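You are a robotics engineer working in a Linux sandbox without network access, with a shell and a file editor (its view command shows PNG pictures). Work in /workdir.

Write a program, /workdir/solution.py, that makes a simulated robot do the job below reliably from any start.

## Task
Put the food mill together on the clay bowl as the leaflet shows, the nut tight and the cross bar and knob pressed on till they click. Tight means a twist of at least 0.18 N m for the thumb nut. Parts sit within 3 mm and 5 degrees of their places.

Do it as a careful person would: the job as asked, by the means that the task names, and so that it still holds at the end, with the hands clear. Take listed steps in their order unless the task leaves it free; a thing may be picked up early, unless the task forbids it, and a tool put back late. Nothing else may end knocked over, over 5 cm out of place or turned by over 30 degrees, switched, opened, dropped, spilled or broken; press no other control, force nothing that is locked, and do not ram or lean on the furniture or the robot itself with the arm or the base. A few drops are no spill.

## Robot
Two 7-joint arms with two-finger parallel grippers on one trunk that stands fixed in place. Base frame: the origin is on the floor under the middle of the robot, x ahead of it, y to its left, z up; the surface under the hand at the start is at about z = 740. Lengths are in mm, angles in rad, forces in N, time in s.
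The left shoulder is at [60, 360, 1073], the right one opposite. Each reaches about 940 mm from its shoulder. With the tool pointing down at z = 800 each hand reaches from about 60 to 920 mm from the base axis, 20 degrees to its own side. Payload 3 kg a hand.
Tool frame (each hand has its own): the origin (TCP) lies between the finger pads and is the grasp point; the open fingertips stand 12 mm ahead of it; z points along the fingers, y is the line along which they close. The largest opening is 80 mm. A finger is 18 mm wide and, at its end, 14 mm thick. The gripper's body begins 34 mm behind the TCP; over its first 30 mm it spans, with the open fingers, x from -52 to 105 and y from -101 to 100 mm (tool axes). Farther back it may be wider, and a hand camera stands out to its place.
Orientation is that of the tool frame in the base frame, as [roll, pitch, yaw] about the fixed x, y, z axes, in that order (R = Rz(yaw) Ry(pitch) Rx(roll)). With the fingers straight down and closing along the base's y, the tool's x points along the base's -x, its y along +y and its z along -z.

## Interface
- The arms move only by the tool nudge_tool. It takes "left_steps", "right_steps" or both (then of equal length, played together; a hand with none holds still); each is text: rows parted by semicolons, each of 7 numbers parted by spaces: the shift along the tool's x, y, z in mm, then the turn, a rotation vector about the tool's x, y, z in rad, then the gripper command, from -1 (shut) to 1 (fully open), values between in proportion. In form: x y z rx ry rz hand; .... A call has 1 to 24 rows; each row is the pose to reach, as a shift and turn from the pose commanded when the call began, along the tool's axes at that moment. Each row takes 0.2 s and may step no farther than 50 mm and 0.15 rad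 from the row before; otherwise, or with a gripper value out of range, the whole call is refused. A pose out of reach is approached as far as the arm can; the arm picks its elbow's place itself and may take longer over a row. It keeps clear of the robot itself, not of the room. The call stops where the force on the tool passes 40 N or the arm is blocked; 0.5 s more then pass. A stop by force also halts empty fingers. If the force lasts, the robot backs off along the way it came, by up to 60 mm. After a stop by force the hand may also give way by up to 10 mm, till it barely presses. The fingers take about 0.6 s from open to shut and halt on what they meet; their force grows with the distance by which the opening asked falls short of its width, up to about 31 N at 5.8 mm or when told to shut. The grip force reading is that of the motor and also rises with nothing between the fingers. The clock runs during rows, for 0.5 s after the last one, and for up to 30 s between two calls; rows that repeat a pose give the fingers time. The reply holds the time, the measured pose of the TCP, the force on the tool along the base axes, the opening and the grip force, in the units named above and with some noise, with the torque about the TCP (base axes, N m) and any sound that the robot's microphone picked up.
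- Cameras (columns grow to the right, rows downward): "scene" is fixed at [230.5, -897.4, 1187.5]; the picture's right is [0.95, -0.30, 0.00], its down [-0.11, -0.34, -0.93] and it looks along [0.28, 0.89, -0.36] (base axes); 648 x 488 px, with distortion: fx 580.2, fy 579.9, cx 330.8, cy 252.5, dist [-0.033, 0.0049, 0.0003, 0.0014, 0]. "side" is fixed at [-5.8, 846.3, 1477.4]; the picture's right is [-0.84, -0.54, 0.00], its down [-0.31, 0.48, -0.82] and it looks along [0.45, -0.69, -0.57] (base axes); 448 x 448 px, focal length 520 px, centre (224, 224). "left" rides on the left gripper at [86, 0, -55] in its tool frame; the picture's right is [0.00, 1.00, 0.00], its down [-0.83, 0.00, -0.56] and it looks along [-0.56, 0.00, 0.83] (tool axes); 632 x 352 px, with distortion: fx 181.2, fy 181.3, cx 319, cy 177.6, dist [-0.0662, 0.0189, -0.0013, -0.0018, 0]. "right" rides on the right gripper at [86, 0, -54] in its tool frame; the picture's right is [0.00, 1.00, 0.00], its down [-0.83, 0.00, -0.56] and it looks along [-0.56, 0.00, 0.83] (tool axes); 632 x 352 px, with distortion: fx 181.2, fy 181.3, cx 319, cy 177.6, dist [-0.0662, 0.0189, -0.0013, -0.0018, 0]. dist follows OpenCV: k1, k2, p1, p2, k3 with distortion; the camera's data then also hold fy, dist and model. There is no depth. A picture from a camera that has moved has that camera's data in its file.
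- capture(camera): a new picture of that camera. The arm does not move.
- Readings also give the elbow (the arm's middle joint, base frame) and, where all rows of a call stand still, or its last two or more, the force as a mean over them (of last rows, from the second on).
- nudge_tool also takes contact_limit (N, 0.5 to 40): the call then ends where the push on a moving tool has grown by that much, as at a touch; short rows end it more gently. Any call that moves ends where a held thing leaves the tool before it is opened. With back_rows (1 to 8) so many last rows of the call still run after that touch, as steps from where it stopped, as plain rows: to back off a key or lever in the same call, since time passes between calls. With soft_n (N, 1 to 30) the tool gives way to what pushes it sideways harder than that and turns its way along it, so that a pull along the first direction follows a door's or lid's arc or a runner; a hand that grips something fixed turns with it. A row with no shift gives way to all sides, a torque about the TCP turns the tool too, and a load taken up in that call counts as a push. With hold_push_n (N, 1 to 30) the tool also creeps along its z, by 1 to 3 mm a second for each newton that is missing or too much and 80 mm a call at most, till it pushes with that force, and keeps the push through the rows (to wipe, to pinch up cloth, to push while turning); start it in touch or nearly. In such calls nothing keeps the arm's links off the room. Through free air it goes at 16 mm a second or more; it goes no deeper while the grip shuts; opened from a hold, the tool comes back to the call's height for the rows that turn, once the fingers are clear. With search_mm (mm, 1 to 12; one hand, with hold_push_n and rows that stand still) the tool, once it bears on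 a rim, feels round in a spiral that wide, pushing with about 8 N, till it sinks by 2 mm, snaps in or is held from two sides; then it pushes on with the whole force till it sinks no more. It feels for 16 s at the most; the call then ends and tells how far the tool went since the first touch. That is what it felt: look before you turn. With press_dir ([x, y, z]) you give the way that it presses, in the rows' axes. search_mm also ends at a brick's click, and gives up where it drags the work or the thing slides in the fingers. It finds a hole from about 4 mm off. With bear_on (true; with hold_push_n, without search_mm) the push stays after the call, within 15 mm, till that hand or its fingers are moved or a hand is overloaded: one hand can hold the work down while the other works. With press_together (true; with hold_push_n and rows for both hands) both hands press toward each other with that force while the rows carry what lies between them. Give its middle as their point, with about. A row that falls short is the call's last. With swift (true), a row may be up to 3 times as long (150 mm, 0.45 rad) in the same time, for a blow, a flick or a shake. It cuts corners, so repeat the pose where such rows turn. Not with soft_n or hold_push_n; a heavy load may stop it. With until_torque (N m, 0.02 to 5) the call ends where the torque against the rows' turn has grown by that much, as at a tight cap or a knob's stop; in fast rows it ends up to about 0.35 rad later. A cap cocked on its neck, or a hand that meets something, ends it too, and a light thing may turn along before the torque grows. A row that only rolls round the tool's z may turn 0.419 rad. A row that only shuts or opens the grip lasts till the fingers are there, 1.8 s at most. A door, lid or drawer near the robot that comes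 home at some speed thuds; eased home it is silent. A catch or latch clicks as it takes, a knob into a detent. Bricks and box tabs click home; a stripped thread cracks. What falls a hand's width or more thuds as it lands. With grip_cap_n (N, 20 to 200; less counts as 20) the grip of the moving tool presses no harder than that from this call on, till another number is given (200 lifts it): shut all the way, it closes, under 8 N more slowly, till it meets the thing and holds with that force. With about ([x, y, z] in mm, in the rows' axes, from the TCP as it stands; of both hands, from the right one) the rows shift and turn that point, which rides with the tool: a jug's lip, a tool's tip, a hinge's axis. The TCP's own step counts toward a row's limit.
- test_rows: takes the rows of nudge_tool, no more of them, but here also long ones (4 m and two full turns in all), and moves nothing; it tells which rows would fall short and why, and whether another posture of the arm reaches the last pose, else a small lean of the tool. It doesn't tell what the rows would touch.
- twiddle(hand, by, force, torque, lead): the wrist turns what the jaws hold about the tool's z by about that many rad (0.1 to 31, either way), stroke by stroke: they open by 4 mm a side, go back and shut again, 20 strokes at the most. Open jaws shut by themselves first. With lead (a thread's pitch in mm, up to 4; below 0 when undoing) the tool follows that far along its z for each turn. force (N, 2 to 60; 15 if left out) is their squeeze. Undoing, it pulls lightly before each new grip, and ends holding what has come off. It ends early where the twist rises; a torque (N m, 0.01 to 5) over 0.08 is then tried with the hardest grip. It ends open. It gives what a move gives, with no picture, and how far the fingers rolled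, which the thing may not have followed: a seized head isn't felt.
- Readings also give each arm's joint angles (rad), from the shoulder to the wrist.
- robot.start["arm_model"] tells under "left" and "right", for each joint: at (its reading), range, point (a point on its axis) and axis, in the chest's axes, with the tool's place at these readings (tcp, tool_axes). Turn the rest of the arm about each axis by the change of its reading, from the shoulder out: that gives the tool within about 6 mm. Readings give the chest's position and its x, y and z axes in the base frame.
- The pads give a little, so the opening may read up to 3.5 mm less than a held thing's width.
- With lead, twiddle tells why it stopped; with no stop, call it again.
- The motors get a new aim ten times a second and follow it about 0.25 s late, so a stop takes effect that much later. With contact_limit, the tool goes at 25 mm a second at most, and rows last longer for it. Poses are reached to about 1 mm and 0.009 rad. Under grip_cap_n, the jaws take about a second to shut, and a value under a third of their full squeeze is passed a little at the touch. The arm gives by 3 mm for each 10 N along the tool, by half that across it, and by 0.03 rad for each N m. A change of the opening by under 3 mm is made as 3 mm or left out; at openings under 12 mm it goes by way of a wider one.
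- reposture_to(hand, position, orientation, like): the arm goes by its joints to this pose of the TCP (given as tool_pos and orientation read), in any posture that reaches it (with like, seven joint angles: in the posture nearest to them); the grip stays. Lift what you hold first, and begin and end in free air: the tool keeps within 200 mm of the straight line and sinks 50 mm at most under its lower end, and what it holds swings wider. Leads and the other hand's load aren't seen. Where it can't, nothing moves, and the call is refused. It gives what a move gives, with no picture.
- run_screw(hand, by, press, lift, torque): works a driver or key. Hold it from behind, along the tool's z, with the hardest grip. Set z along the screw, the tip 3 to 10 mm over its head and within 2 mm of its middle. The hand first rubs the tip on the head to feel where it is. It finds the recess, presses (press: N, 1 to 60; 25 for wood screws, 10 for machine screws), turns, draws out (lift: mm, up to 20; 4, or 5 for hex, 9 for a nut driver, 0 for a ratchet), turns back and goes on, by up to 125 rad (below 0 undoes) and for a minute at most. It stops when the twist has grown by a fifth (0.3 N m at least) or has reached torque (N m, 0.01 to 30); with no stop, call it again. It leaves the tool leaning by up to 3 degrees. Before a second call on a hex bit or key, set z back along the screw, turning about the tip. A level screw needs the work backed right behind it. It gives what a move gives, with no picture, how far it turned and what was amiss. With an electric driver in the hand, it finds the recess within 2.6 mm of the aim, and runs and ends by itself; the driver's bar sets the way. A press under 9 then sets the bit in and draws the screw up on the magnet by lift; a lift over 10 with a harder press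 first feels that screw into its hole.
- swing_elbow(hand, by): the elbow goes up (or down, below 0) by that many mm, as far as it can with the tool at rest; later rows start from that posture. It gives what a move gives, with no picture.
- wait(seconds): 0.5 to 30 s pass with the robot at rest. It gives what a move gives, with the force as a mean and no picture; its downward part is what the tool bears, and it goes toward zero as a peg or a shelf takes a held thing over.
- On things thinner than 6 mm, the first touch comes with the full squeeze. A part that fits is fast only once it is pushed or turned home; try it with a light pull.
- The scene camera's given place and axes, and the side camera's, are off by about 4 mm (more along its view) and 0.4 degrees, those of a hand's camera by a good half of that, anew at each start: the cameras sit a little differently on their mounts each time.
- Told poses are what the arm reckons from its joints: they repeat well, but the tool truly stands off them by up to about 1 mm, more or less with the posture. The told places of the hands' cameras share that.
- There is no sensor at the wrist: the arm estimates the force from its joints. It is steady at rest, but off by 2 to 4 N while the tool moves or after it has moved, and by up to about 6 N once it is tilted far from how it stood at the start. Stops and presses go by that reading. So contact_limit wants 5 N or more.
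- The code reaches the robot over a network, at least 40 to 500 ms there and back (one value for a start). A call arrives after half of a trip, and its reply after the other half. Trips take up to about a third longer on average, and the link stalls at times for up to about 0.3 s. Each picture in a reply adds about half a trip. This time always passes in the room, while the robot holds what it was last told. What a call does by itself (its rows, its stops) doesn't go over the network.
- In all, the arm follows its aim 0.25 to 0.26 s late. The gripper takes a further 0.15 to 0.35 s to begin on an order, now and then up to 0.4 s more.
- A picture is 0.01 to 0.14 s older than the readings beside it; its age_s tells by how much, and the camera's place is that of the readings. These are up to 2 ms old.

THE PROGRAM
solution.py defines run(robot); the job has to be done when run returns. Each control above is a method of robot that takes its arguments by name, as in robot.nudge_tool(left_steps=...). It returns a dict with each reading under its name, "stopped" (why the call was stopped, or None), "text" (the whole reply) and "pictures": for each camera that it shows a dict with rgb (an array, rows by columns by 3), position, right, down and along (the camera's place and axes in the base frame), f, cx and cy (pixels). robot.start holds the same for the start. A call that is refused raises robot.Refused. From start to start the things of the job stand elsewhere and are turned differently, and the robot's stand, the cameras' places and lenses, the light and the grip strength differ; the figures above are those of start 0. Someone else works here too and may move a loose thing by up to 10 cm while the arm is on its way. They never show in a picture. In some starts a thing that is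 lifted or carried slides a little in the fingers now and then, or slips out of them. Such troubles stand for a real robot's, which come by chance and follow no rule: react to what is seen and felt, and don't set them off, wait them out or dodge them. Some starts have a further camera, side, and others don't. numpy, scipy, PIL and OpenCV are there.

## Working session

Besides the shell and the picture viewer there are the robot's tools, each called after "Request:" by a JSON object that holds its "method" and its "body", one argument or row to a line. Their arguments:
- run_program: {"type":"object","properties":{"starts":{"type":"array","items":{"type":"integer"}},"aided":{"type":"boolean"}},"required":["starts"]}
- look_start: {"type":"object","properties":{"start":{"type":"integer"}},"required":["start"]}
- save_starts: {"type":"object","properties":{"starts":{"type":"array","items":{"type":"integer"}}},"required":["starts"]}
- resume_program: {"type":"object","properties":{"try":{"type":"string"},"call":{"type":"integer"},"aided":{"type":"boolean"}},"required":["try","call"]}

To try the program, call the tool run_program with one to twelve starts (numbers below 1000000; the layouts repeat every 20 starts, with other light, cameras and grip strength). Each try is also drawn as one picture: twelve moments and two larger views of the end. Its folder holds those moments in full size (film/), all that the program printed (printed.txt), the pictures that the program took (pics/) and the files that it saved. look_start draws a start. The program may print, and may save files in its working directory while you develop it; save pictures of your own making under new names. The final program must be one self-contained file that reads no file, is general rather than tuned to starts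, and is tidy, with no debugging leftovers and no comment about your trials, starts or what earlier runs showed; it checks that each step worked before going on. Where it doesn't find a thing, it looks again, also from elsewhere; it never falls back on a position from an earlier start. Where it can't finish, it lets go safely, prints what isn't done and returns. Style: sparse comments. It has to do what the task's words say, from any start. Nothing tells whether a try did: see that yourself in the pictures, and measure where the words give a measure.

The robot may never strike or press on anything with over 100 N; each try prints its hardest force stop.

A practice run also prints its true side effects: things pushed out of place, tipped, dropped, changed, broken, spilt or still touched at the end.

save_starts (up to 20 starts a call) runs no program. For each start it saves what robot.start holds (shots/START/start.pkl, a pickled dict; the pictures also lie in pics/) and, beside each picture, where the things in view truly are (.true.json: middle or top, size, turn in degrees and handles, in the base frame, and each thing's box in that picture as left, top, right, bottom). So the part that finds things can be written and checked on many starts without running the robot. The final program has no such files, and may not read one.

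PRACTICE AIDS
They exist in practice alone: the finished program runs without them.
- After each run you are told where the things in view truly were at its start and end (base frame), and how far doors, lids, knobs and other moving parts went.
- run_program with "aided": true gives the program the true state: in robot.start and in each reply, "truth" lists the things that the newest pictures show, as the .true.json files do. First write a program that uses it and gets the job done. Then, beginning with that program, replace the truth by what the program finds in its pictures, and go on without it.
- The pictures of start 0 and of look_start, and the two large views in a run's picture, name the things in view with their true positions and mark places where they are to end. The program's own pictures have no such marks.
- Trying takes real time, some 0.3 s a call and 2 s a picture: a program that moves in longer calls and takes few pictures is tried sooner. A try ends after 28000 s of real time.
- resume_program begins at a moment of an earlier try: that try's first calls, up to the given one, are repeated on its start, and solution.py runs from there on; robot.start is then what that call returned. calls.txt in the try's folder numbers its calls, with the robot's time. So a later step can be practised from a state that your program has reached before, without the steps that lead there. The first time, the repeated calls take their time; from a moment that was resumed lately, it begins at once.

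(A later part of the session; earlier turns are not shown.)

```bash
cd /workdir && cat src/a_geom.py src/c_parts.py src/d_vision.py
```

```text
"""Assembles the food mill on the clay bowl. Lengths in mm, angles in rad, forces in N."""
import collections
import contextlib
import copy
import functools
import itertools
import math
import operator

import cv2
import numpy as np
from scipy import ndimage
from scipy.spatial import KDTree
from scipy.spatial.transform import Rotation

UP = np.array([0.0, 0.0, 1.0])
TABLE = 740.0
first = operator.itemgetter(0)


# ---------------------------------------------------------------- geometry

def vec(*values):
    return np.array(values, float)


def unit(v):
    return v / np.maximum(np.linalg.norm(v, axis=-1, keepdims=True), 1e-9)


def norm(v):
    return float(np.linalg.norm(v))


def wrap(angle, period=2 * math.pi):
    return (angle + period / 2) % period - period / 2


def heading(v):
    return math.atan2(v[1], v[0])


def level(angle):
    return vec(math.cos(angle), math.sin(angle), 0)


def turn(rotvec):
    return cv2.Rodrigues(np.asarray(rotvec, float))[0]


def rotvec(matrix):
    return Rotation.from_matrix(matrix).as_rotvec()


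class Pose:
    def __init__(self, p=(0, 0, 0), R=np.eye(3)):
        self.p, self.R = np.array(p, float), np.array(R, float)

    def __matmul__(self, other):
        return Pose(self(other.p), self.R @ other.R)

    def __call__(self, points):
        return np.asarray(points, float) @ self.R.T + self.p

    @property
    def inv(self):
        return Pose(-self.R.T @ self.p, self.R.T)

    @property
    def yaw(self):
        return math.atan2(self.R[1, 0] - self.R[0, 1], self.R[0, 0] + self.R[1, 1])

    @property
    def tilt(self):
        return math.acos(np.clip(self.R[2, 2], -1, 1))

    def moved(self, shift=(0, 0, 0), spin=(0, 0, 0)):
        return Pose(self.p + shift, turn(spin) @ self.R)

    def raised(self, dz):
        return self.moved(dz * UP)

    def at_height(self, z):
        return self.raised(z - self.p[2])

    def apart(self, other):
        return norm(self.p - other.p), norm(rotvec(self.R @ other.R.T))


def upright(p, yaw=0.0):
    return Pose(p, turn(yaw * UP))


def hand_pose(p, yaw, pitch=0.0, roll=0.0):
    """Fingers down, the camera looking along yaw; pitch swings the fingers on that way, roll to its left."""
    return Pose(p, turn(yaw * UP) @ turn([0, -pitch, 0]) @ turn([roll, 0, 0]) @ np.diag([-1.0, 1, -1]))


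# ---------------------------------------------------------------- the things

ROUND = 24
STANDING, LYING, INVERTED = range(3)
CRANK_PIN = 68.0
WALL_LEAN = 0.405


class Kind:
    """A thing's looks and bulk. Turns tells in how many yaws it is the same.

    Falls tells which way is down when it lies, and when it is upside down; leans, in its rarer poses;
    heights, on what it may rest.
    """

    def __init__(self, name, colour, turns, shape, bulk, patch=None, heights=(0, 7, 15), falls=(), leans=(),
                 slack=(5, 5, 2, 0.01, 0.01, 0.1), crisp=1.0):
        self.name, self.colour, self.turns, self.shape, self.bulk = name, colour, turns, shape, np.vstack(bulk)
        self.patch, self.heights = self.bulk if patch is None else patch, heights
        self.slack, self.crisp = slack, crisp
        self.middle = (self.bulk.min(0) + self.bulk.max(0)) / 2
        self.rests = [self.resting(vec(*down)) for down in (-UP, *falls)]
        self.leans = [self.resting(vec(*down)) for down in leans]

    def resting(self, down):
        pose = Pose(R=turn(unit(np.cross(UP, down) + (1e-6, 0, 0)) * math.acos(-down[2])))
        return pose.moved(np.r_[-pose(self.middle)[:2], TABLE - self.lowest(pose)])

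    def lowest(self, pose):
        return min(pose.p[2], pose(self.bulk)[:, 2].min())

    def posture(self, pose):
        return int(np.argmin([abs(rest.tilt - pose.tilt) for rest in self.rests]))

    def rest_like(self, pose, posture):
        """The rest in that posture; of two ways to lie, the one with the same side up."""
        rests = [self.rests[posture]] + self.leans * (posture == LYING)
        return max(rests, key=lambda rest: rest.R[2] @ pose.R[2])

    def hover(self, pose, board):
        """How far the thing is above, or below, the nearest surface that it may rest on."""
        foot = min(pose(self.bulk), key=operator.itemgetter(2))
        on_board = board is not None and (np.abs(board.inv(foot)[:2]) < (125, 65)).all()
        return min((self.lowest(pose) - TABLE - height for height in self.heights[int(on_board):] or [0]), key=abs)

    @functools.cache
    def template(self, rest):
        """The edges as seen from above, spots of the thing's colour, and a halo round them."""
        patch = rest(self.patch)
        points, tangents, shown = self.shape.edges(rest.inv(patch.mean(0) + 3000 * UP))
        picked = np.flatnonzero(shown)[::max(1, shown.sum() // 45)]
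        tops = {tuple(cell): point for point in patch[patch[:, 2].argsort()] for cell in [(point[:2] / 4).round()]}
        tops = np.array([tops[cell] for cell in sorted(tops)])
        corners = cv2.convexHull(np.float32(tops[:, :2]))[:, 0]
        outline = np.vstack([np.linspace(a, b, math.ceil(math.dist(a, b) / 2), endpoint=False)
                             for a, b in zip(corners, np.roll(corners, -1, 0))])
        outward = unit(np.roll(outline, 2, 0) - np.roll(outline, -2, 0)) @ [[0, 1], [-1, 0]]
        halo = (outline + 7 * outward)[::max(1, len(outline) // 16)]
        nearest = np.linalg.norm(halo[:, None] - tops[:, :2], axis=2).argmin(1)
        spots = np.vstack([np.random.default_rng(0).permutation(some)[:14] for some in (tops, patch)])
        spots -= 2 * unit(spots - patch.mean(0))
        return rest(points[picked]), tangents[picked] @ rest.R.T, spots, np.c_[halo, tops[nearest, 2]]

    def yaws(self, rest):
        turns = 1 if 0.1 < rest.tilt < 3 else self.turns
        if turns == ROUND:
            return [0.0]
        span = 2 * math.pi / turns
        return np.linspace(0, span, math.ceil(span * np.linalg.norm(self.bulk, axis=1).max() / 7), endpoint=False)


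def sloping(*angles):
    return [turn([0, angle, 0]) @ -UP for angle in angles]


def bowl_kind():
    shape = Shape().ring(95.1, 79.5).ring(89.1, 79.5)
    return Kind("bowl", "clay", ROUND, shape, [turned([(50, 0), (80, 35), (95, 70), (95, 81), (89, 81)])],
                turned([(0, 8), (45, 8), (75, 38), (92, 80)]), heights=(0,))


def hopper_marks():
    """The edges by which the hopper's yaw shows: its ears with their posts, and its handle."""
    shape = Shape()
    shape.wells.append((82.4, 86.5, 69.4))
    for k in (-1, 1):
        shape.line((k * 103.3, -11.4, 69.4), (k * 103.3, 11.4, 69.4)).lathe([(3.5, 70), (3.5, 79)], (k * 95, 0))
        for y in (-11.4, 11.4):
            shape.line((k * 87, y, 69.4), (k * 103.3, y, 69.4))
        shape.line((k * 7.5, -88, 61.7), (k * 7.5, -101, 61.7))
        for z, facing in ((65.1, -k), (54.3, k)):
            shape.line((k * 10.4, -110, z), (k * 10.4, -184, z), (facing, 0, 0), step=4)
    return shape


def hopper_kind():
    shape, handle = hopper_marks().ring(82.4, 69.4).ring(48, 2.7), slab(-11, 11, -193, -103, 61)
    bulk = [turned([(48, 2), (56, 2), (82.4, 64), (86.5, 69.4), (82.4, 69.4)]), slab(-7, 7, -103, -86, 63),
            handle + 7 * UP, handle - 8 * UP]
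    for k in (-1, 1):
        shape.ring(86.5, 69.4, span=(k * 0.16, k * (math.pi - 0.16))[::k])
        bulk += [slab(-8, 8, -11.4, 11.4, 69.4) + (k * 95, 0, 0), turned([(3.5, 72), (3.5, 81)], (k * 95, 0))]
    bulk += [upright((0, 0, 0), math.radians(a))(slab(68, 105, -7, 7, z)) for a in (-30, 90, 210) for z in (18, 32)]
    return Kind("hopper", "green", 1, shape, bulk, handle, heights=(0,))


def sieve_kind():
    shape = Shape().ring(54, 2.4).lathe([(6, 3), (6, 18)]).ring(6, 18.5).ring(3.9, 21)
    bulk = [turned([(54, 0), (54, 2.4), (6, 2.4), (6, 21), (0, 21)])]
    return Kind("sieve", "steel", ROUND, shape, bulk, leans=sloping(0.28, 0.6, 0.95))


def paddle_kind():
    shape = Shape().lathe([(12.7, 12), (12.7, 26)]).ring(12.7, 27).lathe([(6, 26), (6, 74)]).ring(6, 74)
    shape.outline(box(-4.15, 4.15, -4.15, 4.15), 81.3).lathe([(3, 81), (3, 91)]).ring(1.9, 92)
    bulk = [turned([(12.7, 0), (12.7, 27), (6, 27), (6, 80), (3, 81), (3, 92)], step=4)]
    for start in (0, math.pi):
        shape.ring(50, 2.1, span=(start, start + 2), rise=16.8)
        for a, z in ((start, 2.1), (start + 2, 18.9)):
            shape.line(15 * level(a) + z * UP, 49 * level(a) + z * UP)
        bulk.append([r * level(start + a) + (2.1 + 8.4 * a) * UP
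                     for r in range(15, 51, 5) for a in np.linspace(0, 2, r // 2)])
    return Kind("paddle", "steel", 2, shape, bulk, falls=[(-0.824, 0.37, 0.429)], crisp=1.25)


def spring_kind():
    shape = Shape().lathe([(9.5, 1), (9.5, 34)]).ring(9.5, 33.5).ring(9.5, 1)
    return Kind("spring", "coil", ROUND, shape, [turned([(9.7, 0), (9.7, 35), (7.5, 35)], step=3)],
                falls=[(0, -1, 0)], slack=(0.4, 0.4, 0.1, 0.003, 0.003, 0.01), crisp=0.1)


def bar_kind():
    shape = Shape().plate(box(-103.4, 103.4, -12, 12), 0, 8, step=3)
    shape.ring(4.25, 8, (95, 0)).ring(4.25, 8, (-95, 0)).ring(6.8, 8)
    bulk = [slab(-104, 104, -12, 12, z, 4) for z in (0, 8)]
    return Kind("bar", "green", 2, shape, bulk, leans=sloping(0.2, 0.42, 0.64))


def crank_kind():
    pin = (CRANK_PIN, 0)
    shape = Shape().outline(box(-4.8, 4.8, -4.8, 4.8), 7.5).lathe([(4, 8), (4, 24)], pin).ring(4, 24.5, pin)
    shape.ring(2.5, 26, pin).line((-11, -5, 7.5), (-11, 5, 7.5)).line((78, -3, 7.5), (78, 3, 7.5))
    for k in (-1, 1):
        shape.line((-5, k * 10.6, 7.5), (73, k * 7.9, 7.5)).line((-5, k * 10.6, 0), (73, k * 7.9, 0), (0, k, 0))
    shape.plates.append((np.array([(-10, -10.5), (77, -7.6), (77, 7.6), (-10, 10.5)]), 7.5))
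    bulk = [slab(-11, 78, -9, 9, z, 4) for z in (0, 7.5)] + [turned([(4, 10), (4, 26)], pin, step=3)]
    return Kind("crank", "steel", 1, shape, bulk, falls=[(0.03, -1, 0)], leans=[(0.03, 1, 0)])


def nut_kind():
    profile = [(7.5, 0), (7.5, 4), (12.8, 4), (12.8, 15)]
    shape = Shape().lathe(profile).ring(12.8, 15).ring(3.25, 15).ring(12.8, 4).ring(7.5, 0).ring(3.25, 0)
    bulk = [turned([(4, 0), *profile, (4, 15)], step=3)]
    return Kind("nut", "brass", ROUND, shape, bulk, heights=(0, 7), falls=[(0, -1, 0), UP])


def knob_kind():
    profile = [(11.7, 0), (11.8, 18.1), (15.6, 24), (15.6, 32.8), (14.6, 35), (12.8, 37.1)]
    return Kind("knob", "green", ROUND, Shape().rounded(profile), [turned(profile + [(0, 38)], step=3)],
                heights=(0, 7), falls=[(0, -0.987, -0.16), UP])


def board_kind():
    shape = Shape().outline(box(-135, 135, -75, 75), 7, step=8)
    top = slab(-135, 135, -75, 75, 7)
    bulk = [top, turned([(6, 7), (6, 17), (0, 17)], (100, -41))]
    for x in (-85, -35, 40):
        shape.line((x - 4, -66, 15), (x - 4, 66, 15), step=8).line((x + 4, -66, 15), (x + 4, 66, 15), step=8)
        bulk.append(slab(x - 4, x + 4, -71, 71, 15))
    return Kind("board", "wood", 1, shape, bulk, top, heights=(0,))


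def leaflet_kind():
    lean = Pose((0, -96.5, 3), turn([1.05, 0, 0]))
    shape = Shape().line((-210, -96.5, 3), (210, -96.5, 3), step=10)
    for x in (-210, 210):
        shape.line(lean((x, 0, 0)), lean((x, 130, 0)), step=10)
    bulk = [lean(slab(-211, 211, 0, 303, 0, 8)), slab(-211, 211, -96, 96, 4, 12)]
    return Kind("leaflet", "steel", 1, shape, bulk, lean(slab(-210, 210, 0, 40, 0)), heights=(0,))


BOWL, HOPPER, SIEVE, PADDLE, SPRING = bowl_kind(), hopper_kind(), sieve_kind(), paddle_kind(), spring_kind()
BAR, CRANK, NUT, KNOB, BOARD, LEAFLET = bar_kind(), crank_kind(), nut_kind(), knob_kind(), board_kind(), leaflet_kind()
BOWL_RIM, BOWL_SILHOUETTE = Shape().ring(95.1, 79.5), Shape().ring(96.1, 79.5)
HOPPER_MARKS, NUT_COLLAR = hopper_marks(), Shape().ring(7.5, 0)


# ---------------------------------------------------------------- pictures

MOUNT = Pose([85.65, 0, -54.55], Rotation.from_euler("xyz", [-34.22, 0, 90], degrees=True).as_matrix())
TINTS = {"table": (0, 0), "steel": (0.31, -0.02), "green": (0.09, 0.36), "brass": (1.05, 0.22),
         "wood": (0.85, 0.07), "clay": (1.3, -0.12)}
COLOURS = [*TINTS, "coil"]


def chroma(rgb):
    red, green, blue = np.moveaxis(np.log(cv2.GaussianBlur(rgb.astype(np.float32), (0, 0), 0.7) + 6), 2, 0)
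    return np.dstack([red - blue, green - (red + blue) / 2])


def camera_pose(picture):
    axes = np.array([picture["right"], picture["down"], picture["along"]]).T
    return Pose(picture["position"], Rotation.from_matrix(axes).as_matrix())


def sample(image, uv, how=cv2.INTER_LINEAR):
    return cv2.remap(image, np.asarray(uv, np.float32), None, how)


def slopes(image):
    return cv2.Scharr(image, -1, 1, 0) / 32, cv2.Scharr(image, -1, 0, 1) / 32


class View:
    """One picture of a hand camera."""

    def __init__(self, picture, tool, mount, gap, table_tint):
        self.rgb, self.tool, self.mount, self.gap = picture["rgb"].astype(np.float32), tool, mount, gap
        self.pose = tool @ mount
        self.focal = vec(picture["f"], picture.get("fy", picture["f"]))
        self.centre = vec(picture["cx"], picture["cy"])
        self.dist = picture.get("dist", np.zeros(5))
        smooth = cv2.GaussianBlur(self.rgb, (0, 0), 0.7)
        self.slopes = slopes(smooth)
        tint = chroma(self.rgb) - table_tint
        misfit = np.dstack([((tint - t) ** 2 * (1, 6)).sum(2) for t in TINTS.values()]).astype(np.float32)
        likeness = np.exp((misfit.min(2, keepdims=True) - misfit) / 0.04)
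        shares = likeness / likeness.sum(2, keepdims=True)
        sparkle = np.sqrt(np.abs(cv2.cornerMinEigenVal(np.log(smooth.mean(2) + 20), 3, 3)))
        self.colours = np.dstack([shares, np.clip(sparkle / 0.04 - 0.4, 0, 1) * (0.3 + 0.7 * shares[..., 1])])
        self.clear = self.past_the_hand()

    def past_the_hand(self):
        clear = np.ones(self.rgb.shape[:2], np.uint8)
        clear[:3] = clear[:, :3] = clear[:, -3:] = 0
        clear[round(self.pixels(self.mount.inv([20, 0, -33]))[1]):] = 0
        for side in (-1, 1):
            for joint in (((0, 15, 12), (0, 17, -7)), ((7, 17, -7), (13, 27, -22)), ((11, 27, -22), (11, 27, -40))):
                corners = [(x, side * (self.gap / 2 + y), z) for x in (-10, 10) for *ys, z in joint for y in ys]
                cv2.fillConvexPoly(clear, cv2.convexHull(np.int32(self.pixels(self.mount.inv(corners)).round())), 0)
        return cv2.erode(clear, np.ones((3, 3))).astype(np.float32)

    def from_tool(self, tool):
        """The same picture in a frame in which the tool has this pose."""
        view = copy.copy(self)
        view.pose = tool @ self.mount
        return view

    def without(self, points):
        """The same picture, blind round the points."""
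        view, points = copy.copy(self), self.pose.inv(points)
        view.clear = self.clear.copy()
        for uv, depth in zip(np.int32(self.pixels(points).round()).tolist(), points[:, 2]):
            cv2.circle(view.clear, uv, round(2 + 4 * self.focal[0] / max(depth, 15)), 0, -1)
        return view

    def silhouettes(self):
        """The same picture with no edges but those between the table and other things."""
        view, table = copy.copy(self), cv2.GaussianBlur(np.dstack([100 * self.colours[..., 0]] * 3), (0, 0), 0.7)
        view.slopes = slopes(table)
        return view

    def pixels(self, points):
        depth = np.maximum(points[..., 2], 1)
        x, y = np.clip(points[..., 0] / depth, -3, 3), np.clip(points[..., 1] / depth, -3, 3)
        k1, k2, p1, p2 = self.dist[:4]
        r2 = x * x + y * y
        swell = 1 + k1 * r2 + k2 * r2 * r2
        bent = x * swell + 2 * p1 * x * y + p2 * (r2 + 2 * x * x), y * swell + p1 * (r2 + 2 * y * y) + 2 * p2 * x * y
        return self.centre + self.focal * np.stack(bent, -1)

    def project(self, points):
        return self.pixels(self.pose.inv(points))

    def sees(self, points):
        return sample(self.clear, self.project(points)[None])[0] > 0.9

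    def share(self, colour, points):
        """How much of the colour shows at the points."""
        shares = sample(self.colours, self.project(points)[None])[0, self.sees(points), COLOURS.index(colour)]
        return shares.sum() / max(len(shares), 1)

    def contrast(self, colour, points):
        """The share of the colour within the points' outline, less its share just outside."""
        uv = self.project(points)
        hull = cv2.convexHull(np.int32((16 * uv.clip(-500, 1500)).round()))
        zones = np.zeros(self.clear.shape, np.uint8)
        for zone, width in ((2, round(8 + 1200 / max(norm(points[0] - self.pose.p), 60))), (0, 3)):
            cv2.polylines(zones, [hull], True, zone, width, shift=4)
        zones = cv2.fillConvexPoly(zones, hull, 1, shift=4) * self.clear
        share = self.colours[..., COLOURS.index(colour)]
        inside, outside = share[zones == 1], share[zones == 2]
        return inside.mean() - outside.mean() if min(len(inside), len(outside)) > 20 else 0.0

    def find_edges(self, uv, normals, reach):
        """For each pixel, the way along its normal to the best edge nearby, and that edge's strength."""
        steps = np.arange(-reach - 0.5, reach + 0.51, 0.5)
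        gx, gy = (sample(g, uv[:, None] + steps[:, None] * normals[:, None], cv2.INTER_CUBIC) for g in self.slopes)
        nx, ny = normals.T[:, :, None, None]
        across = np.linalg.norm(gx * nx + gy * ny, axis=2)
        clean = np.maximum(across - 1.5 * np.linalg.norm(gx * ny - gy * nx, axis=2), 0)
        peak = (across[:, 1:-1] >= across[:, :-2]) & (across[:, 1:-1] > across[:, 2:])
        merit = peak * np.sqrt(clean[:, 1:-1]) * np.exp(-(steps[1:-1] / reach) ** 2)
        row, best = np.arange(len(uv)), merit.argmax(1) + 1
        before, at, after = (across[row, best + k] for k in (-1, 0, 1))
        offset = steps[best] + np.clip(0.25 * (before - after) / np.minimum(before - 2 * at + after, -1e-6), -1, 1)
        return offset, np.clip((clean[row, best] - 1.5) / 5, 0, 1) * (merit.max(1) > 0)


def calibrate(views):
    """The camera's true place on the hand, from where the dark pads of the open fingers show."""
    edges = (((8.2, 49.9, -4.2), (8.2, 49.8, 9.1), (0, 1, 0)), ((7, 48.9, -5.15), (-8.3, 48.9, -5.15), (0, 1, 0)),
             ((-9.3, 43, -5.15), (-9.3, 48, -5.15), (-1, 0, 0)), ((8.2, 42, 10.15), (8.2, 48.5, 10.15), (0, 0, 1)))
    outside, inside = (np.vstack([(np.linspace(a, b, 8) + k * vec(*out)) * (1, side, 1)
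                                  for a, b, out in edges for side in (-1, 1)]) for k in (0.5, -0.5))
    grey = cv2.GaussianBlur(np.mean([view.rgb.mean(2) for view in views], 0), (0, 0), 0.6)
    shift = np.zeros(3)
    for step in (1, 0.2, 0.05):
        shifts = shift + step * np.mgrid[-8:9, -8:9, -8:9].reshape(3, -1).T
        light, dark = (sample(grey, views[0].pixels(MOUNT.inv(points - shifts[:, None])), cv2.INTER_CUBIC)
                       for points in (outside, inside))
        shift = shifts[np.sqrt(np.maximum(light - dark, 0)).sum(1).argmax()]
    return MOUNT.moved(shift)


def matches(shape, pose, view, others, reach):
    """Pairs the shape's edges with the picture's: offsets, strengths and their change with the pose."""
    points, tangents, shown = shape.edges(pose.inv(view.pose.p))
    points, tangents = pose(points[shown]), tangents[shown] @ pose.R.T
    shown = view.sees(points) if len(points) else np.zeros(0, bool)
    for other, where in others:
        shown &= ~other.hides(where.inv(points), where.inv(view.pose.p))
    if shown.sum() < 4:
        return np.zeros(0), np.zeros(0), np.zeros((0, 6))
    points, tangents = points[shown], tangents[shown]
    uv = view.project(points)
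    slope = np.stack([view.project(points + 0.01 * axis) - uv for axis in np.eye(3)], -1) / 0.01
    along = unit(np.einsum("nij,nj->ni", slope, tangents))
    normals = np.c_[along[:, 1], -along[:, 0]]
    change = np.einsum("ni,nij->nj", normals, slope)
    return *view.find_edges(uv, normals, reach), np.c_[change, np.cross(points - pose.p, change)]


def fit(shape, guess, views, slack, others=(), reaches=(6, 6, 4, 3, 2, 2, 1.5)):
    """Moves the shape onto the pictures' edges, held to the guess by the slack in x, y, z and the three turns.

    Returns its support, the share of the shape's edges that the pictures bear out, and the pose.
    """
    pose, hold = guess, np.diag(1 / np.maximum(slack, 1e-4) ** 2)
    for reach in reaches:
        offset, strength, change = map(np.concatenate, zip(*(matches(shape, pose, v, others, reach) for v in views)))
        if len(offset) < 12:
            return 0.0, guess
        away = np.r_[pose.p - guess.p, rotvec(pose.R @ guess.R.T)]
        step = np.zeros(6)
        for _ in range(3):
            weight = 0.7 * strength / (1 + ((offset - change @ step) / (reach / 4)) ** 2)
            step = np.linalg.solve(change.T @ (change * weight[:, None]) + hold,
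                                   change.T @ (offset * weight) - hold @ away)
        pose = pose.moved(step[:3], step[3:])
    return float(np.mean(np.sqrt(strength) * np.exp(-((offset - change @ step) / 0.8) ** 2))), pose


class Chart:
    """What several views show of a patch of the table, in level layers."""

    CELL, RIM = 2.0, 130

    def __init__(self, views, low, high):
        self.views, self.low, self.layers = views, vec(*low), {}
        self.size = tuple(8 * np.ceil((vec(*high) - self.low) / self.CELL / 8).astype(int))

    def places(self, cells):
        return self.low + self.CELL * np.asarray(cells, float)

    def layer(self, z):
        """The share of each colour, then the strength of edges as cosine and sine of twice their direction."""
        z = 4 * round(z / 4)
        if z not in self.layers:
            coarse = self.places(np.moveaxis(np.mgrid[:self.size[0]:8, :self.size[1]:8], 0, 2) + 3.5)
            points = np.dstack([coarse, np.full(coarse.shape[:2], z)])
            total, weights = 0, 1e-3
            for view in self.views:
                ray = view.pose.p - points
                nearness = (ray[..., 2] / np.linalg.norm(ray, axis=2)) ** 4
                grid = cv2.resize(np.dstack([view.project(points), nearness]).astype(np.float32), self.size[::-1])
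                uv = np.ascontiguousarray(grid[..., :2])
                weight = (grid[..., 2] * sample(view.clear, uv))[..., None]
                gx, gy = (cv2.Sobel(sample(view.rgb, uv), -1, *d, scale=1 / 8) for d in ((0, 1), (1, 0)))
                xx, yy, xy = (cv2.transform(g, np.ones((1, 3))) for g in (gx * gx, gy * gy, gx * gy))
                edges = np.dstack([yy - xx, -2 * xy]) / (xx + yy + 40)[..., None]
                total = total + weight * np.dstack([sample(view.colours, uv), edges])
                weights = weights + weight
            self.layers[z] = np.moveaxis(cv2.GaussianBlur(total / weights, (0, 0), 0.6), 2, 0).astype(np.float16)
        return self.layers[z]

    def cover(self, points, margin):
        """The cells that lie within the margin of the points' outline."""
        cells = np.int32(((points[:, :2] - self.low) / self.CELL).round())[:, ::-1]
        hull = cv2.convexHull(np.ascontiguousarray(cells))
        mask = cv2.fillConvexPoly(np.zeros(self.size, np.uint8), hull, 1)
        return cv2.polylines(mask, [hull], True, 1, max(1, round(2 * margin / self.CELL))) > 0

    def search(self, kind, rest, allowed, height=0, count=3):
        """The likeliest poses of a thing that lies as in the rest pose, turned and shifted on the level."""
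        rows, columns = np.nonzero(allowed)
        if not len(rows):
            return []
        corner, size = np.array([rows.min(), columns.min()]), (np.ptp(rows) + 1, np.ptp(columns) + 1)
        padded = functools.cache(lambda z, channel: np.pad(self.layer(z)[channel].astype(np.float32), self.RIM))
        colour = COLOURS.index(kind.colour)
        points, tangents, spots, halo = kind.template(rest)
        best, best_yaw = np.full(size, -1, np.float32), np.zeros(size, np.float32)
        for yaw in kind.yaws(rest):
            spin = upright((0, 0, 0), yaw)
            twice = 2 * (np.arctan2(tangents[:, 1], tangents[:, 0]) + yaw)
            terms = ((points, -2, kind.crisp * np.cos(twice)), (points, -1, kind.crisp * np.sin(twice)),
                     (spots, colour, np.full(len(spots), 0.6)), (halo, colour, np.full(len(halo), -0.6)))
            score = np.zeros(size, np.float32)
            for where, channel, weights in terms:
                cells = (self.RIM + corner + spin(where)[:, :2] / self.CELL).round().astype(int)
                for (i, j), z, weight in zip(cells, where[:, 2] + height, weights / len(where)):
                    cv2.scaleAdd(padded(4 * round(z / 4), channel)[i:i + size[0], j:j + size[1]], weight, score, score)
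            best_yaw[score > best] = yaw
            best = np.maximum(best, score)
        best[~allowed[corner[0]:, corner[1]:][:size[0], :size[1]]] = -1
        peaks = np.argwhere((best == ndimage.maximum_filter(best, 9)) & (best > 0.1))
        peaks = sorted(map(tuple, peaks), key=lambda cell: -best[cell])[:count]
        return [(float(best[c]), upright((*self.places(corner + c), height), best_yaw[c]) @ rest) for c in peaks]

    def table_top(self):
        labels, count = ndimage.label(self.layer(TABLE)[0] > 0.7)
        largest = labels == 1 + np.argmax(np.bincount(labels.ravel(), minlength=2)[1:])
        return self.cover(self.places(np.argwhere(largest)), 1) if count else largest


def standout(colour, points, views):
    return np.mean([view.contrast(colour, points) for view in views])


def judge(kind, guess, views, slack, others=(), reaches=(6, 6, 4, 3, 2, 2, 1.5)):
    """Fits the thing, and rates the result by its edges and by its colour against that of its surroundings."""
    support, pose = fit(kind.shape, guess, views, slack, others, reaches)
    return kind.crisp * support + (1.5 - kind.crisp) * standout(kind.colour, pose(kind.patch), views), pose


def nearest_views(views, point, count=5):
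    return sorted((v for v in views if v.sees(point[None])[0]), key=lambda v: norm(v.pose.p - point))[:count] or views


def find(kind, chart, allowed, board, last):
    """The best rated pose of the thing in the allowed cells. A leaning or fallen pose has to fit clearly better."""
    on_board = beside_board = allowed
    if board is not None and len(kind.heights) > 1:
        on_board = allowed & chart.cover(board(BOARD.patch), 4)
        beside_board = allowed & ~chart.cover(board(BOARD.patch * 0.95), 1)

    def likely(rest):
        guesses = [guess for height in kind.heights
                   for _, guess in chart.search(kind, rest, on_board if height else beside_board, height, 2)]
        if kind in (BOARD, CRANK) or (kind is NUT and kind.posture(rest) == LYING):
            guesses += [Pose(guess(kind.middle)) @ upright((0, 0, 0), math.pi) @ Pose(-guess(kind.middle)) @ guess
                        for guess in guesses]
        return guesses

    def rated(guess, slack, handicap):
        rating, pose = judge(kind, guess, nearest_views(chart.views, guess(kind.middle)), slack)
        hover = kind.hover(pose, board)
        return rating - handicap - 0.03 * np.clip(hover - 1, 0, 3) - 0.06 * np.clip(-hover - 1.5, 0, 3), rating, pose

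    def tried(guesses):
        snug = [rated(guess, kind.slack, 0.06 * (guess.tilt > 0.04)) for guess in guesses]
        if kind in (BOWL, BOARD, LEAFLET, SPRING):
            return snug
        return snug + [rated(guess, (5, 5, 5, 0.15, 0.15, 0.1), 0.06 + 0.06 * (guess.tilt > 0.6)) for guess in guesses]

    found = [(0, 0.0, None)] + tried([guess for rest in kind.rests for guess in likely(rest)] + [last] * bool(last))
    if max(found, key=first)[1] < 0.8:
        found += tried([guess for lean in kind.leans for guess in likely(lean)])
    _, rating, pose = max(found, key=first)
    if pose and (hover := kind.hover(pose, board)) < 4:
        pose = pose.raised(np.clip(hover, -1, 1.5) - hover)
    return rating, pose
```

```bash
cd /workdir && cat src/e_arm.py src/g_screw.py; cat dev/hooks.py dev/build.py; ls dev tmp | head -120
```

```text
# ---------------------------------------------------------------- arms

DOWN = np.diag([-1.0, 1, -1])
SHUT, WIDE = 0.0, 80.0
UPPER_ARM, FOREARM = 326.6, 392.8


class Trouble(Exception):
    """A step went wrong."""


class Slip(Trouble):
    """The held thing has left the fingers."""


class OutOfReach(Trouble):
    """The arm went as far as it could."""


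def straight(start, end, pace):
    way, angle = start.apart(end)
    count = max(1, math.ceil(max(way / pace, angle / 0.11)))
    spin = rotvec(end.R @ start.R.T)
    return [start.moved((end.p - start.p) * k / count, spin * k / count) for k in range(1, count + 1)]


def backed(tool, way):
    return tool.moved(-way * tool.R[:, 2])


class Arm:
    def __init__(self, robot, name, readings):
        self.robot, self.name, self.readings = robot, name, readings
        self.side = 1 if name == "left" else -1
        self.shoulder = readings["chest position"] + vec(60, 360 * self.side, 0)
        self.rest = hand_pose((360, 540 * self.side, 1075), 0, -0.17)
        self.posture = self.reading("joint angles")
        self.aim, self.opening, self.heard = self.pose, WIDE, ""
        self.load = self.lost = self.grip = self.held = None
        self.mount, self.bias, self.tint = MOUNT, np.zeros(3), np.zeros(2)

    def reading(self, name):
        return np.array(self.readings[f"{self.name}_{name}"], float)

    @property
    def pose(self):
        return Pose(self.reading("tool_pos"), Rotation.from_euler("xyz", self.reading("orientation")).as_matrix())

    @property
    def gap(self):
        return float(self.reading("finger_gap"))

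    @property
    def parked(self):
        return self.pose.apart(self.rest)[0] < 20

    def shot(self):
        picture = self.robot.capture(camera=self.name)["pictures"][self.name]
        return picture, self.pose, self.gap

    def view(self, picture, _, gap):
        return View(picture, (camera_pose(picture) @ MOUNT.inv).moved(-self.bias), self.mount, gap, self.tint)

    def look(self):
        return self.view(*self.shot())

    def calibrate(self, shots):
        self.bias = np.median([(camera_pose(picture) @ MOUNT.inv).p - tool.p for picture, tool, _ in shots], 0)
        tints = np.vstack([chroma(picture["rgb"])[:222:3, ::3].reshape(-1, 2) for picture, _, _ in shots])
        self.tint = np.median(tints[tints[:, 0] < np.percentile(tints[:, 0], 15) + 0.05], 0)
        self.mount = calibrate([self.view(*shot) for shot in shots])

    def skeleton(self, tool):
        """The elbow and the wrist for this pose, and by roughly how many mm it lies within the arm's reach."""
        along = tool.R[:, 2]
        flange = tool.p - 207 * along
        out = level(heading(flange - self.shoulder))
        ahead = unit(np.cross(along, np.cross(UP, out)))
        wrist = flange - 88 * ahead
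        span = norm(wrist - self.shoulder)
        fold = math.acos(np.clip((span ** 2 + FOREARM ** 2 - UPPER_ARM ** 2) / (2 * span * FOREARM), -1, 1))
        dip = fold - math.asin((wrist - self.shoulder)[2] / span)
        elbow = wrist - FOREARM * (math.cos(dip) * out - math.sin(dip) * UP)
        bend = math.atan2(-along[2], along @ out) - dip + 0.21
        roll = math.atan2(tool.R[:, 0] @ np.cross(along, ahead), -tool.R[:, 0] @ ahead)
        ease = min(UPPER_ARM + FOREARM - 8 - span, span - 250, 150 * (bend + 0.3), 150 * (2.6 - bend),
                   150 * (2.75 - abs(wrap(roll + 0.785 * self.side))), norm(flange - self.shoulder * (1, -1, 1)) - 250)
        return elbow, wrist, ease

    def polar(self, tool):
        out, yaw, middle = tool.p - self.shoulder, Pose(R=tool.R @ DOWN).yaw, -0.785 * self.side
        lean = rotvec(turn(-yaw * UP) @ tool.R @ DOWN)
        return vec(norm(out[:2]), heading(out), out[2], middle + wrap(yaw - heading(out) - middle), *lean)

    def swing(self, start, end, pace=40.0):
        """Poses on a way round the shoulder that keeps the wrist within its range."""
        a, b = self.polar(start), self.polar(end)
        count = max(1, math.ceil(start.apart(end)[0] / pace))
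        while True:
            poses = [Pose(self.shoulder + v[0] * level(v[1]) + v[2] * UP, turn((v[1] + v[3]) * UP) @ turn(v[4:]) @ DOWN)
                     for v in np.linspace(a, b, count + 1)]
            excess = max(max(way / pace, angle * 330 / pace) for way, angle in map(Pose.apart, poses, poses[1:]))
            if excess <= 1:
                return poses[1:]
            count = math.ceil(count * excess)

    def rows(self, poses):
        rows, last = [], np.zeros(3)
        for step in (self.aim.inv @ pose for pose in poses):
            spin = rotvec(step.R)
            last = min(spin, spin - 2 * math.pi * unit(spin), key=lambda s: norm(s - last))
            rows.append(" ".join(f"{v:.4f}" for v in (*step.p, *last, self.opening / 40 - 1)))
        return {f"{self.name}_steps": "; ".join(rows)}

    def reaches(self, *stations):
        poses = [pose for a, b in zip((self.aim, *stations), stations) for pose in self.swing(a, b, 260)]
        try:
            return "short" not in self.robot.test_rows(**self.rows(poses))["text"]
        except self.robot.Refused:
            return False

    def nudge(self, poses, **options):
        try:
            reply = self.robot.nudge_tool(**self.rows(poses), **options)
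        except self.robot.Refused as refusal:
            raise Trouble(f"a move was refused: {refusal}") from None
        self.readings.update(reply)
        self.heard += " ".join(line for line in reply["text"].splitlines() if "heard" in line)
        line, self.aim = unit(poses[-1].p - poses[0].p), poses[-1]
        if "row's line" in reply["text"]:
            self.aim = self.aim.moved(line * (line @ (self.pose.p - self.aim.p)))
        elif reply["stopped"] or "now the measured" in reply["text"]:
            self.aim = self.pose
        log_call(self, poses, options, reply)  # dev
        if self.load and ("left the tool" in reply["text"] or self.gap < max(self.grip.width - 5, 1)):
            self.load, self.lost = None, self.load
            raise Slip(f"the {self.lost.kind.name} slipped out of the fingers")
        return reply["stopped"]

    def follow(self, poses, **options):
        """Plays the poses, and tells whether a limit given in the options ended the move."""
        count = math.ceil(len(poses) / 24)
        for k in range(count):
            batch = poses[len(poses) * k // count:len(poses) * (k + 1) // count]
            stopped = self.nudge(batch, **options)
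            if stopped and options:
                return True
            if stopped:
                raise Trouble(f"the {self.name} arm was stopped on its way")
            way, angle = self.pose.apart(batch[-1])
            if not options and (way > 6 or angle > 0.035):
                self.aim = self.pose
                raise OutOfReach(f"the {self.name} arm did not reach its aim")
        return False

    def lift_elbow(self):
        """The elbow drifts down as the hand goes about, and would end up against the trunk."""
        if self.reading("elbow")[2] < self.skeleton(self.pose)[0][2] - 40:
            with contextlib.suppress(self.robot.Refused):
                self.readings.update(self.robot.swing_elbow(hand=self.name, by=300))
                self.aim = self.pose
                note("elbow", self.name, self.reading("elbow"))  # dev

    def unwind(self, goal):
        """Goes by the joints, into a posture like that of the start."""
        try:
            self.readings.update(self.robot.reposture_to(
                hand=self.name, position=goal.p.tolist(), like=self.posture.tolist(),
                orientation=Rotation.from_matrix(goal.R).as_euler("xyz").tolist()))
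        except self.robot.Refused:
            raise Trouble(f"the {self.name} arm is stuck") from None
        self.aim = self.pose

    def move(self, goal, pace=30.0, **options):
        return self.follow(straight(self.aim, goal, pace), **options)

    def feel(self, goal, way, pace, limit):
        """Goes onto the goal along that direction unless it meets something. Tells how far short it ends."""
        start = goal.moved(way * (way @ (self.aim.p - goal.p)))
        self.follow(straight(start, goal, pace), contact_limit=limit)
        return float(way @ (goal.p - self.pose.p))

    def trust(self, share):
        """Corrects the aim by the readings; only in free air."""
        self.aim = self.aim.moved(share * (self.pose.p - self.aim.p), share * rotvec(self.pose.R @ self.aim.R.T))

    def settle(self, goal, pace=30.0):
        """The arm leaves out very small steps, so each correction comes by way of a larger one."""
        for _ in range(3):
            self.follow(straight(self.aim, goal.moved(3 * UP, 0.024 * UP), pace) + [goal])
            miss, angle = self.pose.p - goal.p, self.pose.apart(goal)[1]
            self.trust(0.75)
            if norm(miss * (1, 1, 0.4)) < 0.5 and angle < 0.004:
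                break

    def jaws(self, opening, **options):
        self.opening = opening
        if opening != SHUT:
            self.load = None
        self.nudge([self.aim] * 2, **options)

    def roll(self, angle, **options):
        count = math.ceil(abs(angle) / 0.4)
        return self.nudge([self.aim @ upright((0, 0, 0), angle * (k + 1) / count) for k in range(count)], **options)

    def roll_to(self, goal):
        """Goes to a pose that lies close by but for a roll."""
        angle = (self.aim.inv @ goal).yaw
        count = math.ceil(abs(angle) / 0.4 + 1e-6)
        self.follow([goal @ upright((0, 0, 0), angle * (k / count - 1)) for k in range(count + 1)])


# ---------------------------------------------------------------- screwing the nut on

STROKE, BACK_ROLL, SHAFT_PLAY = 0.73, 0.35, 0.1
SNUG, CLAMPING, TIGHT = 0.15, 0.22, 0.28


class Screwing:
    """The holder has the crank's pin between its fingers, and the turner works the nut stroke by stroke."""

    def __init__(self, holder, turner, wrench, outward):
        self.holder, self.turner, self.wrench, self.outward = holder, turner, wrench, outward
        self.strokes, self.unloaded = 0, 0.0

    def bearing(self):
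        """The twist on the nut shows in the force of the pin on the holder."""
        return self.holder.reading("force") @ np.cross(self.outward, UP) * CRANK_PIN / 1000

    def swing(self, angle):
        self.turner.roll_to(self.wrench.raised(-min(0.2 * self.strokes, 1.5)).moved(spin=angle * UP))

    def take(self, angle, squeeze=200):
        self.strokes += 1
        if self.strokes > 65:
            raise Trouble("the nut does not get tight")
        self.swing(angle)
        self.unloaded = self.bearing()
        self.turner.jaws(SHUT, grip_cap_n=squeeze)
        if self.turner.gap < 20:
            raise Trouble("the nut is not on its stud")

    def turn(self, steps, enough):
        """Turns the nut on by a stroke, or till it resists enough. Tells the greatest twist."""
        twists = []
        for _ in range(steps):
            stopped = self.turner.roll(2 * STROKE / steps, until_torque=0.6)
            twists.append(self.bearing() - self.unloaded)
            if stopped or twists[-1] > enough:
                break
        note("stroke", self.strokes, twists, self.holder.gap)  # dev
        return max(twists)

    def push(self, way):
        for arm, sign in ((self.turner, 1), (self.holder, -1)):
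            arm.nudge([arm.aim.moved(sign * way * self.outward)])

    def ease(self, strokes):
        for _ in range(strokes):
            self.take(-STROKE)
            self.turner.roll(-2 * STROKE, until_torque=0.6)
            self.turner.jaws(33)

    def run_down(self):
        twist = 0
        while twist < SNUG:
            self.take(STROKE, squeeze=20)
            twist = self.turn(2, SNUG)
            self.turner.jaws(33)

    def square_crank(self):
        """The nut has dragged the shaft to the end of its play in the crank, so it is eased and run down anew.

        A roll back takes the shaft to the other end, a short one on to the middle, and a push wedges it there.
        """
        self.ease(2)
        self.holder.jaws(SHUT, grip_cap_n=20)
        twist = 0
        while twist < CLAMPING:
            self.take(STROKE - BACK_ROLL)
            self.turner.roll(-BACK_ROLL - SHAFT_PLAY)
            self.turner.roll(SHAFT_PLAY)
            self.push(4)
            twist = self.turn(6, CLAMPING)
            self.push(-4)
            self.turner.jaws(33)
        self.holder.jaws(13)

    def pull_tight(self):
        """The nut counts as tight once it has resisted several strokes running: one bite may ease off again.

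        The mill creeps under the load, and a swing of the barely open fingers round the nut brings it back.
        """
        twists = [0.0]
        while min(twists[-3:]) < TIGHT and min(twists[-5:]) < CLAMPING:
            self.swing(-STROKE)
            self.take(STROKE)
            twists.append(self.turn(8, TIGHT))
            self.turner.jaws(28)
import pickle,time
LOG=[]; OUT=open('log.txt','w'); JOB=[None]; TRUTH={}; NCALL=[0]
NAMES={'clay bowl':'bowl','mill hopper':'hopper','sieve disc':'sieve','mill paddle':'paddle','mill spring':'spring','cross bar':'bar','crank arm':'crank','thumb nut':'nut','crank knob':'knob','instruction leaflet':'leaflet','wide drying board':'board'}
def fmt(x):
    if isinstance(x,Pose):
        z=x.R[:,2]*np.sign(x.R[2,2]); yaw=x.yaw if x.R[2,2]>0 else Pose(R=x.R@DOWN).yaw
        return '(%.1f %.1f %.1f y%.1f t%.1f,%.1f)'%(*x.p,math.degrees(yaw),math.degrees(z[0]),math.degrees(z[1]))
    if isinstance(x,Kind): return x.name
    if isinstance(x,(float,np.floating)): return '%.2f'%x
    if isinstance(x,(tuple,list,np.ndarray)): return '['+' '.join(fmt(v) for v in x)+']'
    return str(x)
def true_of(kind):
    t=TRUTH.get(kind.name)
    if not t: return ''
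    c=np.array(t['centre'],float); y=math.radians(t['yaw']); m={'hopper':(0,-42.5),'crank':(33.7,0)}.get(kind.name,(0,0)); c[:2]-=turn(y*UP)[:2,:2]@m
    return ' TRUE(%.1f %.1f %.0f y%.0f t%s)'%(c[0],c[1],t['foot_top_z'][0],t['yaw'],t['tilt'])
def note(*a):
    t=JOB[0].arms[0].readings['time_s']; k=[x for x in a if isinstance(x,Kind)]
    print('%6.1f #%d'%(t,NCALL[0]),*map(fmt,a),true_of(k[0]) if k and a[0] not in('hold','options','relays') else '',file=OUT,flush=True)
    LOG.append(dict(tag='note',n=NCALL[0],a=plain(a)))
def plain(x): return (x.p,x.R) if isinstance(x,Pose) else x.name if isinstance(x,(Kind,Arm)) else [plain(v) for v in x] if isinstance(x,(list,tuple)) else x
def log_call(arm,poses,options,reply):
    ex=[l[:200] for l in reply['text'].split('\n') if not l.startswith(('left_','right_','chest','time_s','left joints','right joints'))]
    w,a=arm.pose.apart(poses[-1])
    print('      . %6.1f #%d %s n%d %s err %.1f %.3f gap %.1f F%s E%.0f/%.0f %s %s'%(reply['time_s'],NCALL[0],arm.name[0],len(poses),fmt(arm.pose),w,a,arm.gap,reply[arm.name+'_force'],reply[arm.name+'_elbow'][2],reply[arm.name+'_elbow'][2]-arm.skeleton(arm.pose)[0][2],options or '',ex or ''),file=OUT,flush=True)
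class Spy:
    def __init__(s,r): s._r=r; s.start=r.start; s.Refused=r.Refused
    def __getattr__(s,n):
        f=getattr(s._r,n)
        def g(**k):
            NCALL[0]+=1; r=f(**k)
            if n=='capture':
                for t in r.get('truth') or []: TRUTH[NAMES[t['name']]]=t
                a=[a for a in JOB[0].arms if a.name==k['camera']]
                if a: a=a[0]; LOG.append(dict(tag='pic',n=NCALL[0],cam=a.name,pic=r['pictures'][a.name],p=a.pose.p,R=a.pose.R,gap=a.gap,truth=r.get('truth'),load=a.load and a.load.kind.name,held=a.load and (a.held.p,a.held.R)))
            return r
        return g
_Job,_run=Job,run
def Job(robot):
    JOB[0]=_Job(robot); return JOB[0]
def run(robot):
    t0=time.process_time()
    try: _run(Spy(robot))
    finally:
        pickle.dump(LOG+[dict(tag='cal',arms={a.name:(a.mount.p,a.bias,a.tint) for a in JOB[0].arms})],open('log.pkl','wb')); print('cpu %.0f'%(time.process_time()-t0))
import sys,glob,re
files=sorted(glob.glob('/workdir/src/*.py'))
mode=sys.argv[1]
s=''.join(open(f).read() for f in files)
if mode=='final':
    s=''.join(l for l in s.splitlines(True) if not l.rstrip().endswith('# dev'))
else:
    for f in sys.argv[2:]: s+='\n\n'+open(f).read()
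open('/workdir/solution.py','w').write(s); compile(s,'s','exec'); print(len(s.splitlines()),'lines')
dev:
arm1.py
base0.py
build.py
data.py
dims.py
drop.py
e1.py
e10.py
e11.py
e12.py
e2.py
e3.py
e4.py
e5.py
e6.py
e7.py
e8.py
e9.py
fast.py
hooks.py
land.py
lib.py
p1.py
p2.py
restore.py
stress.py
topple.py
topple2.py
topple3.py
vis0.py
x1.py
x2.py
x3.py
x4.py
x5.py
x6.py

tmp:
a.png
a.py
absent.py
b.py
b1.py
bw.py
bw2.py
c1.txt
c2.txt
cal.py
cal2.py
chk.py
ck2.py
col.py
conf.py
cov.py
cr.py
d1.txt
d2.txt
d33.py
d33.txt
da.txt
db.txt
dbg.py
det.py
det_a.txt
det_b.txt
e1.py
e2.py
e3.py
ed.py
fall.py
fin.py
fing.py
fingfit.py
fix11.pkl
held.py
holds.pkl
holds.py
k1.py
knobfit.py
l1.py
l2.py
l3.py
l3a.txt
l3b.txt
l4.py
l6.py
ld.py
lp.pkl
lp.py
lp2.py
m0.png
m12.png
m18.png
m6.png
mem.py
mont.py
nu.py
nu2.py
nu3.py
nut.py
o1
o1.txt
o2
o2.txt
ortho.py
p0.txt
p1.txt
p_a.txt
p_b.txt
p_old_a.txt
p_old_b.txt
plan.py
r1.npy
r1.py
rel.py
rf.py
s1.py
scene0.pkl
scene1.pkl
```

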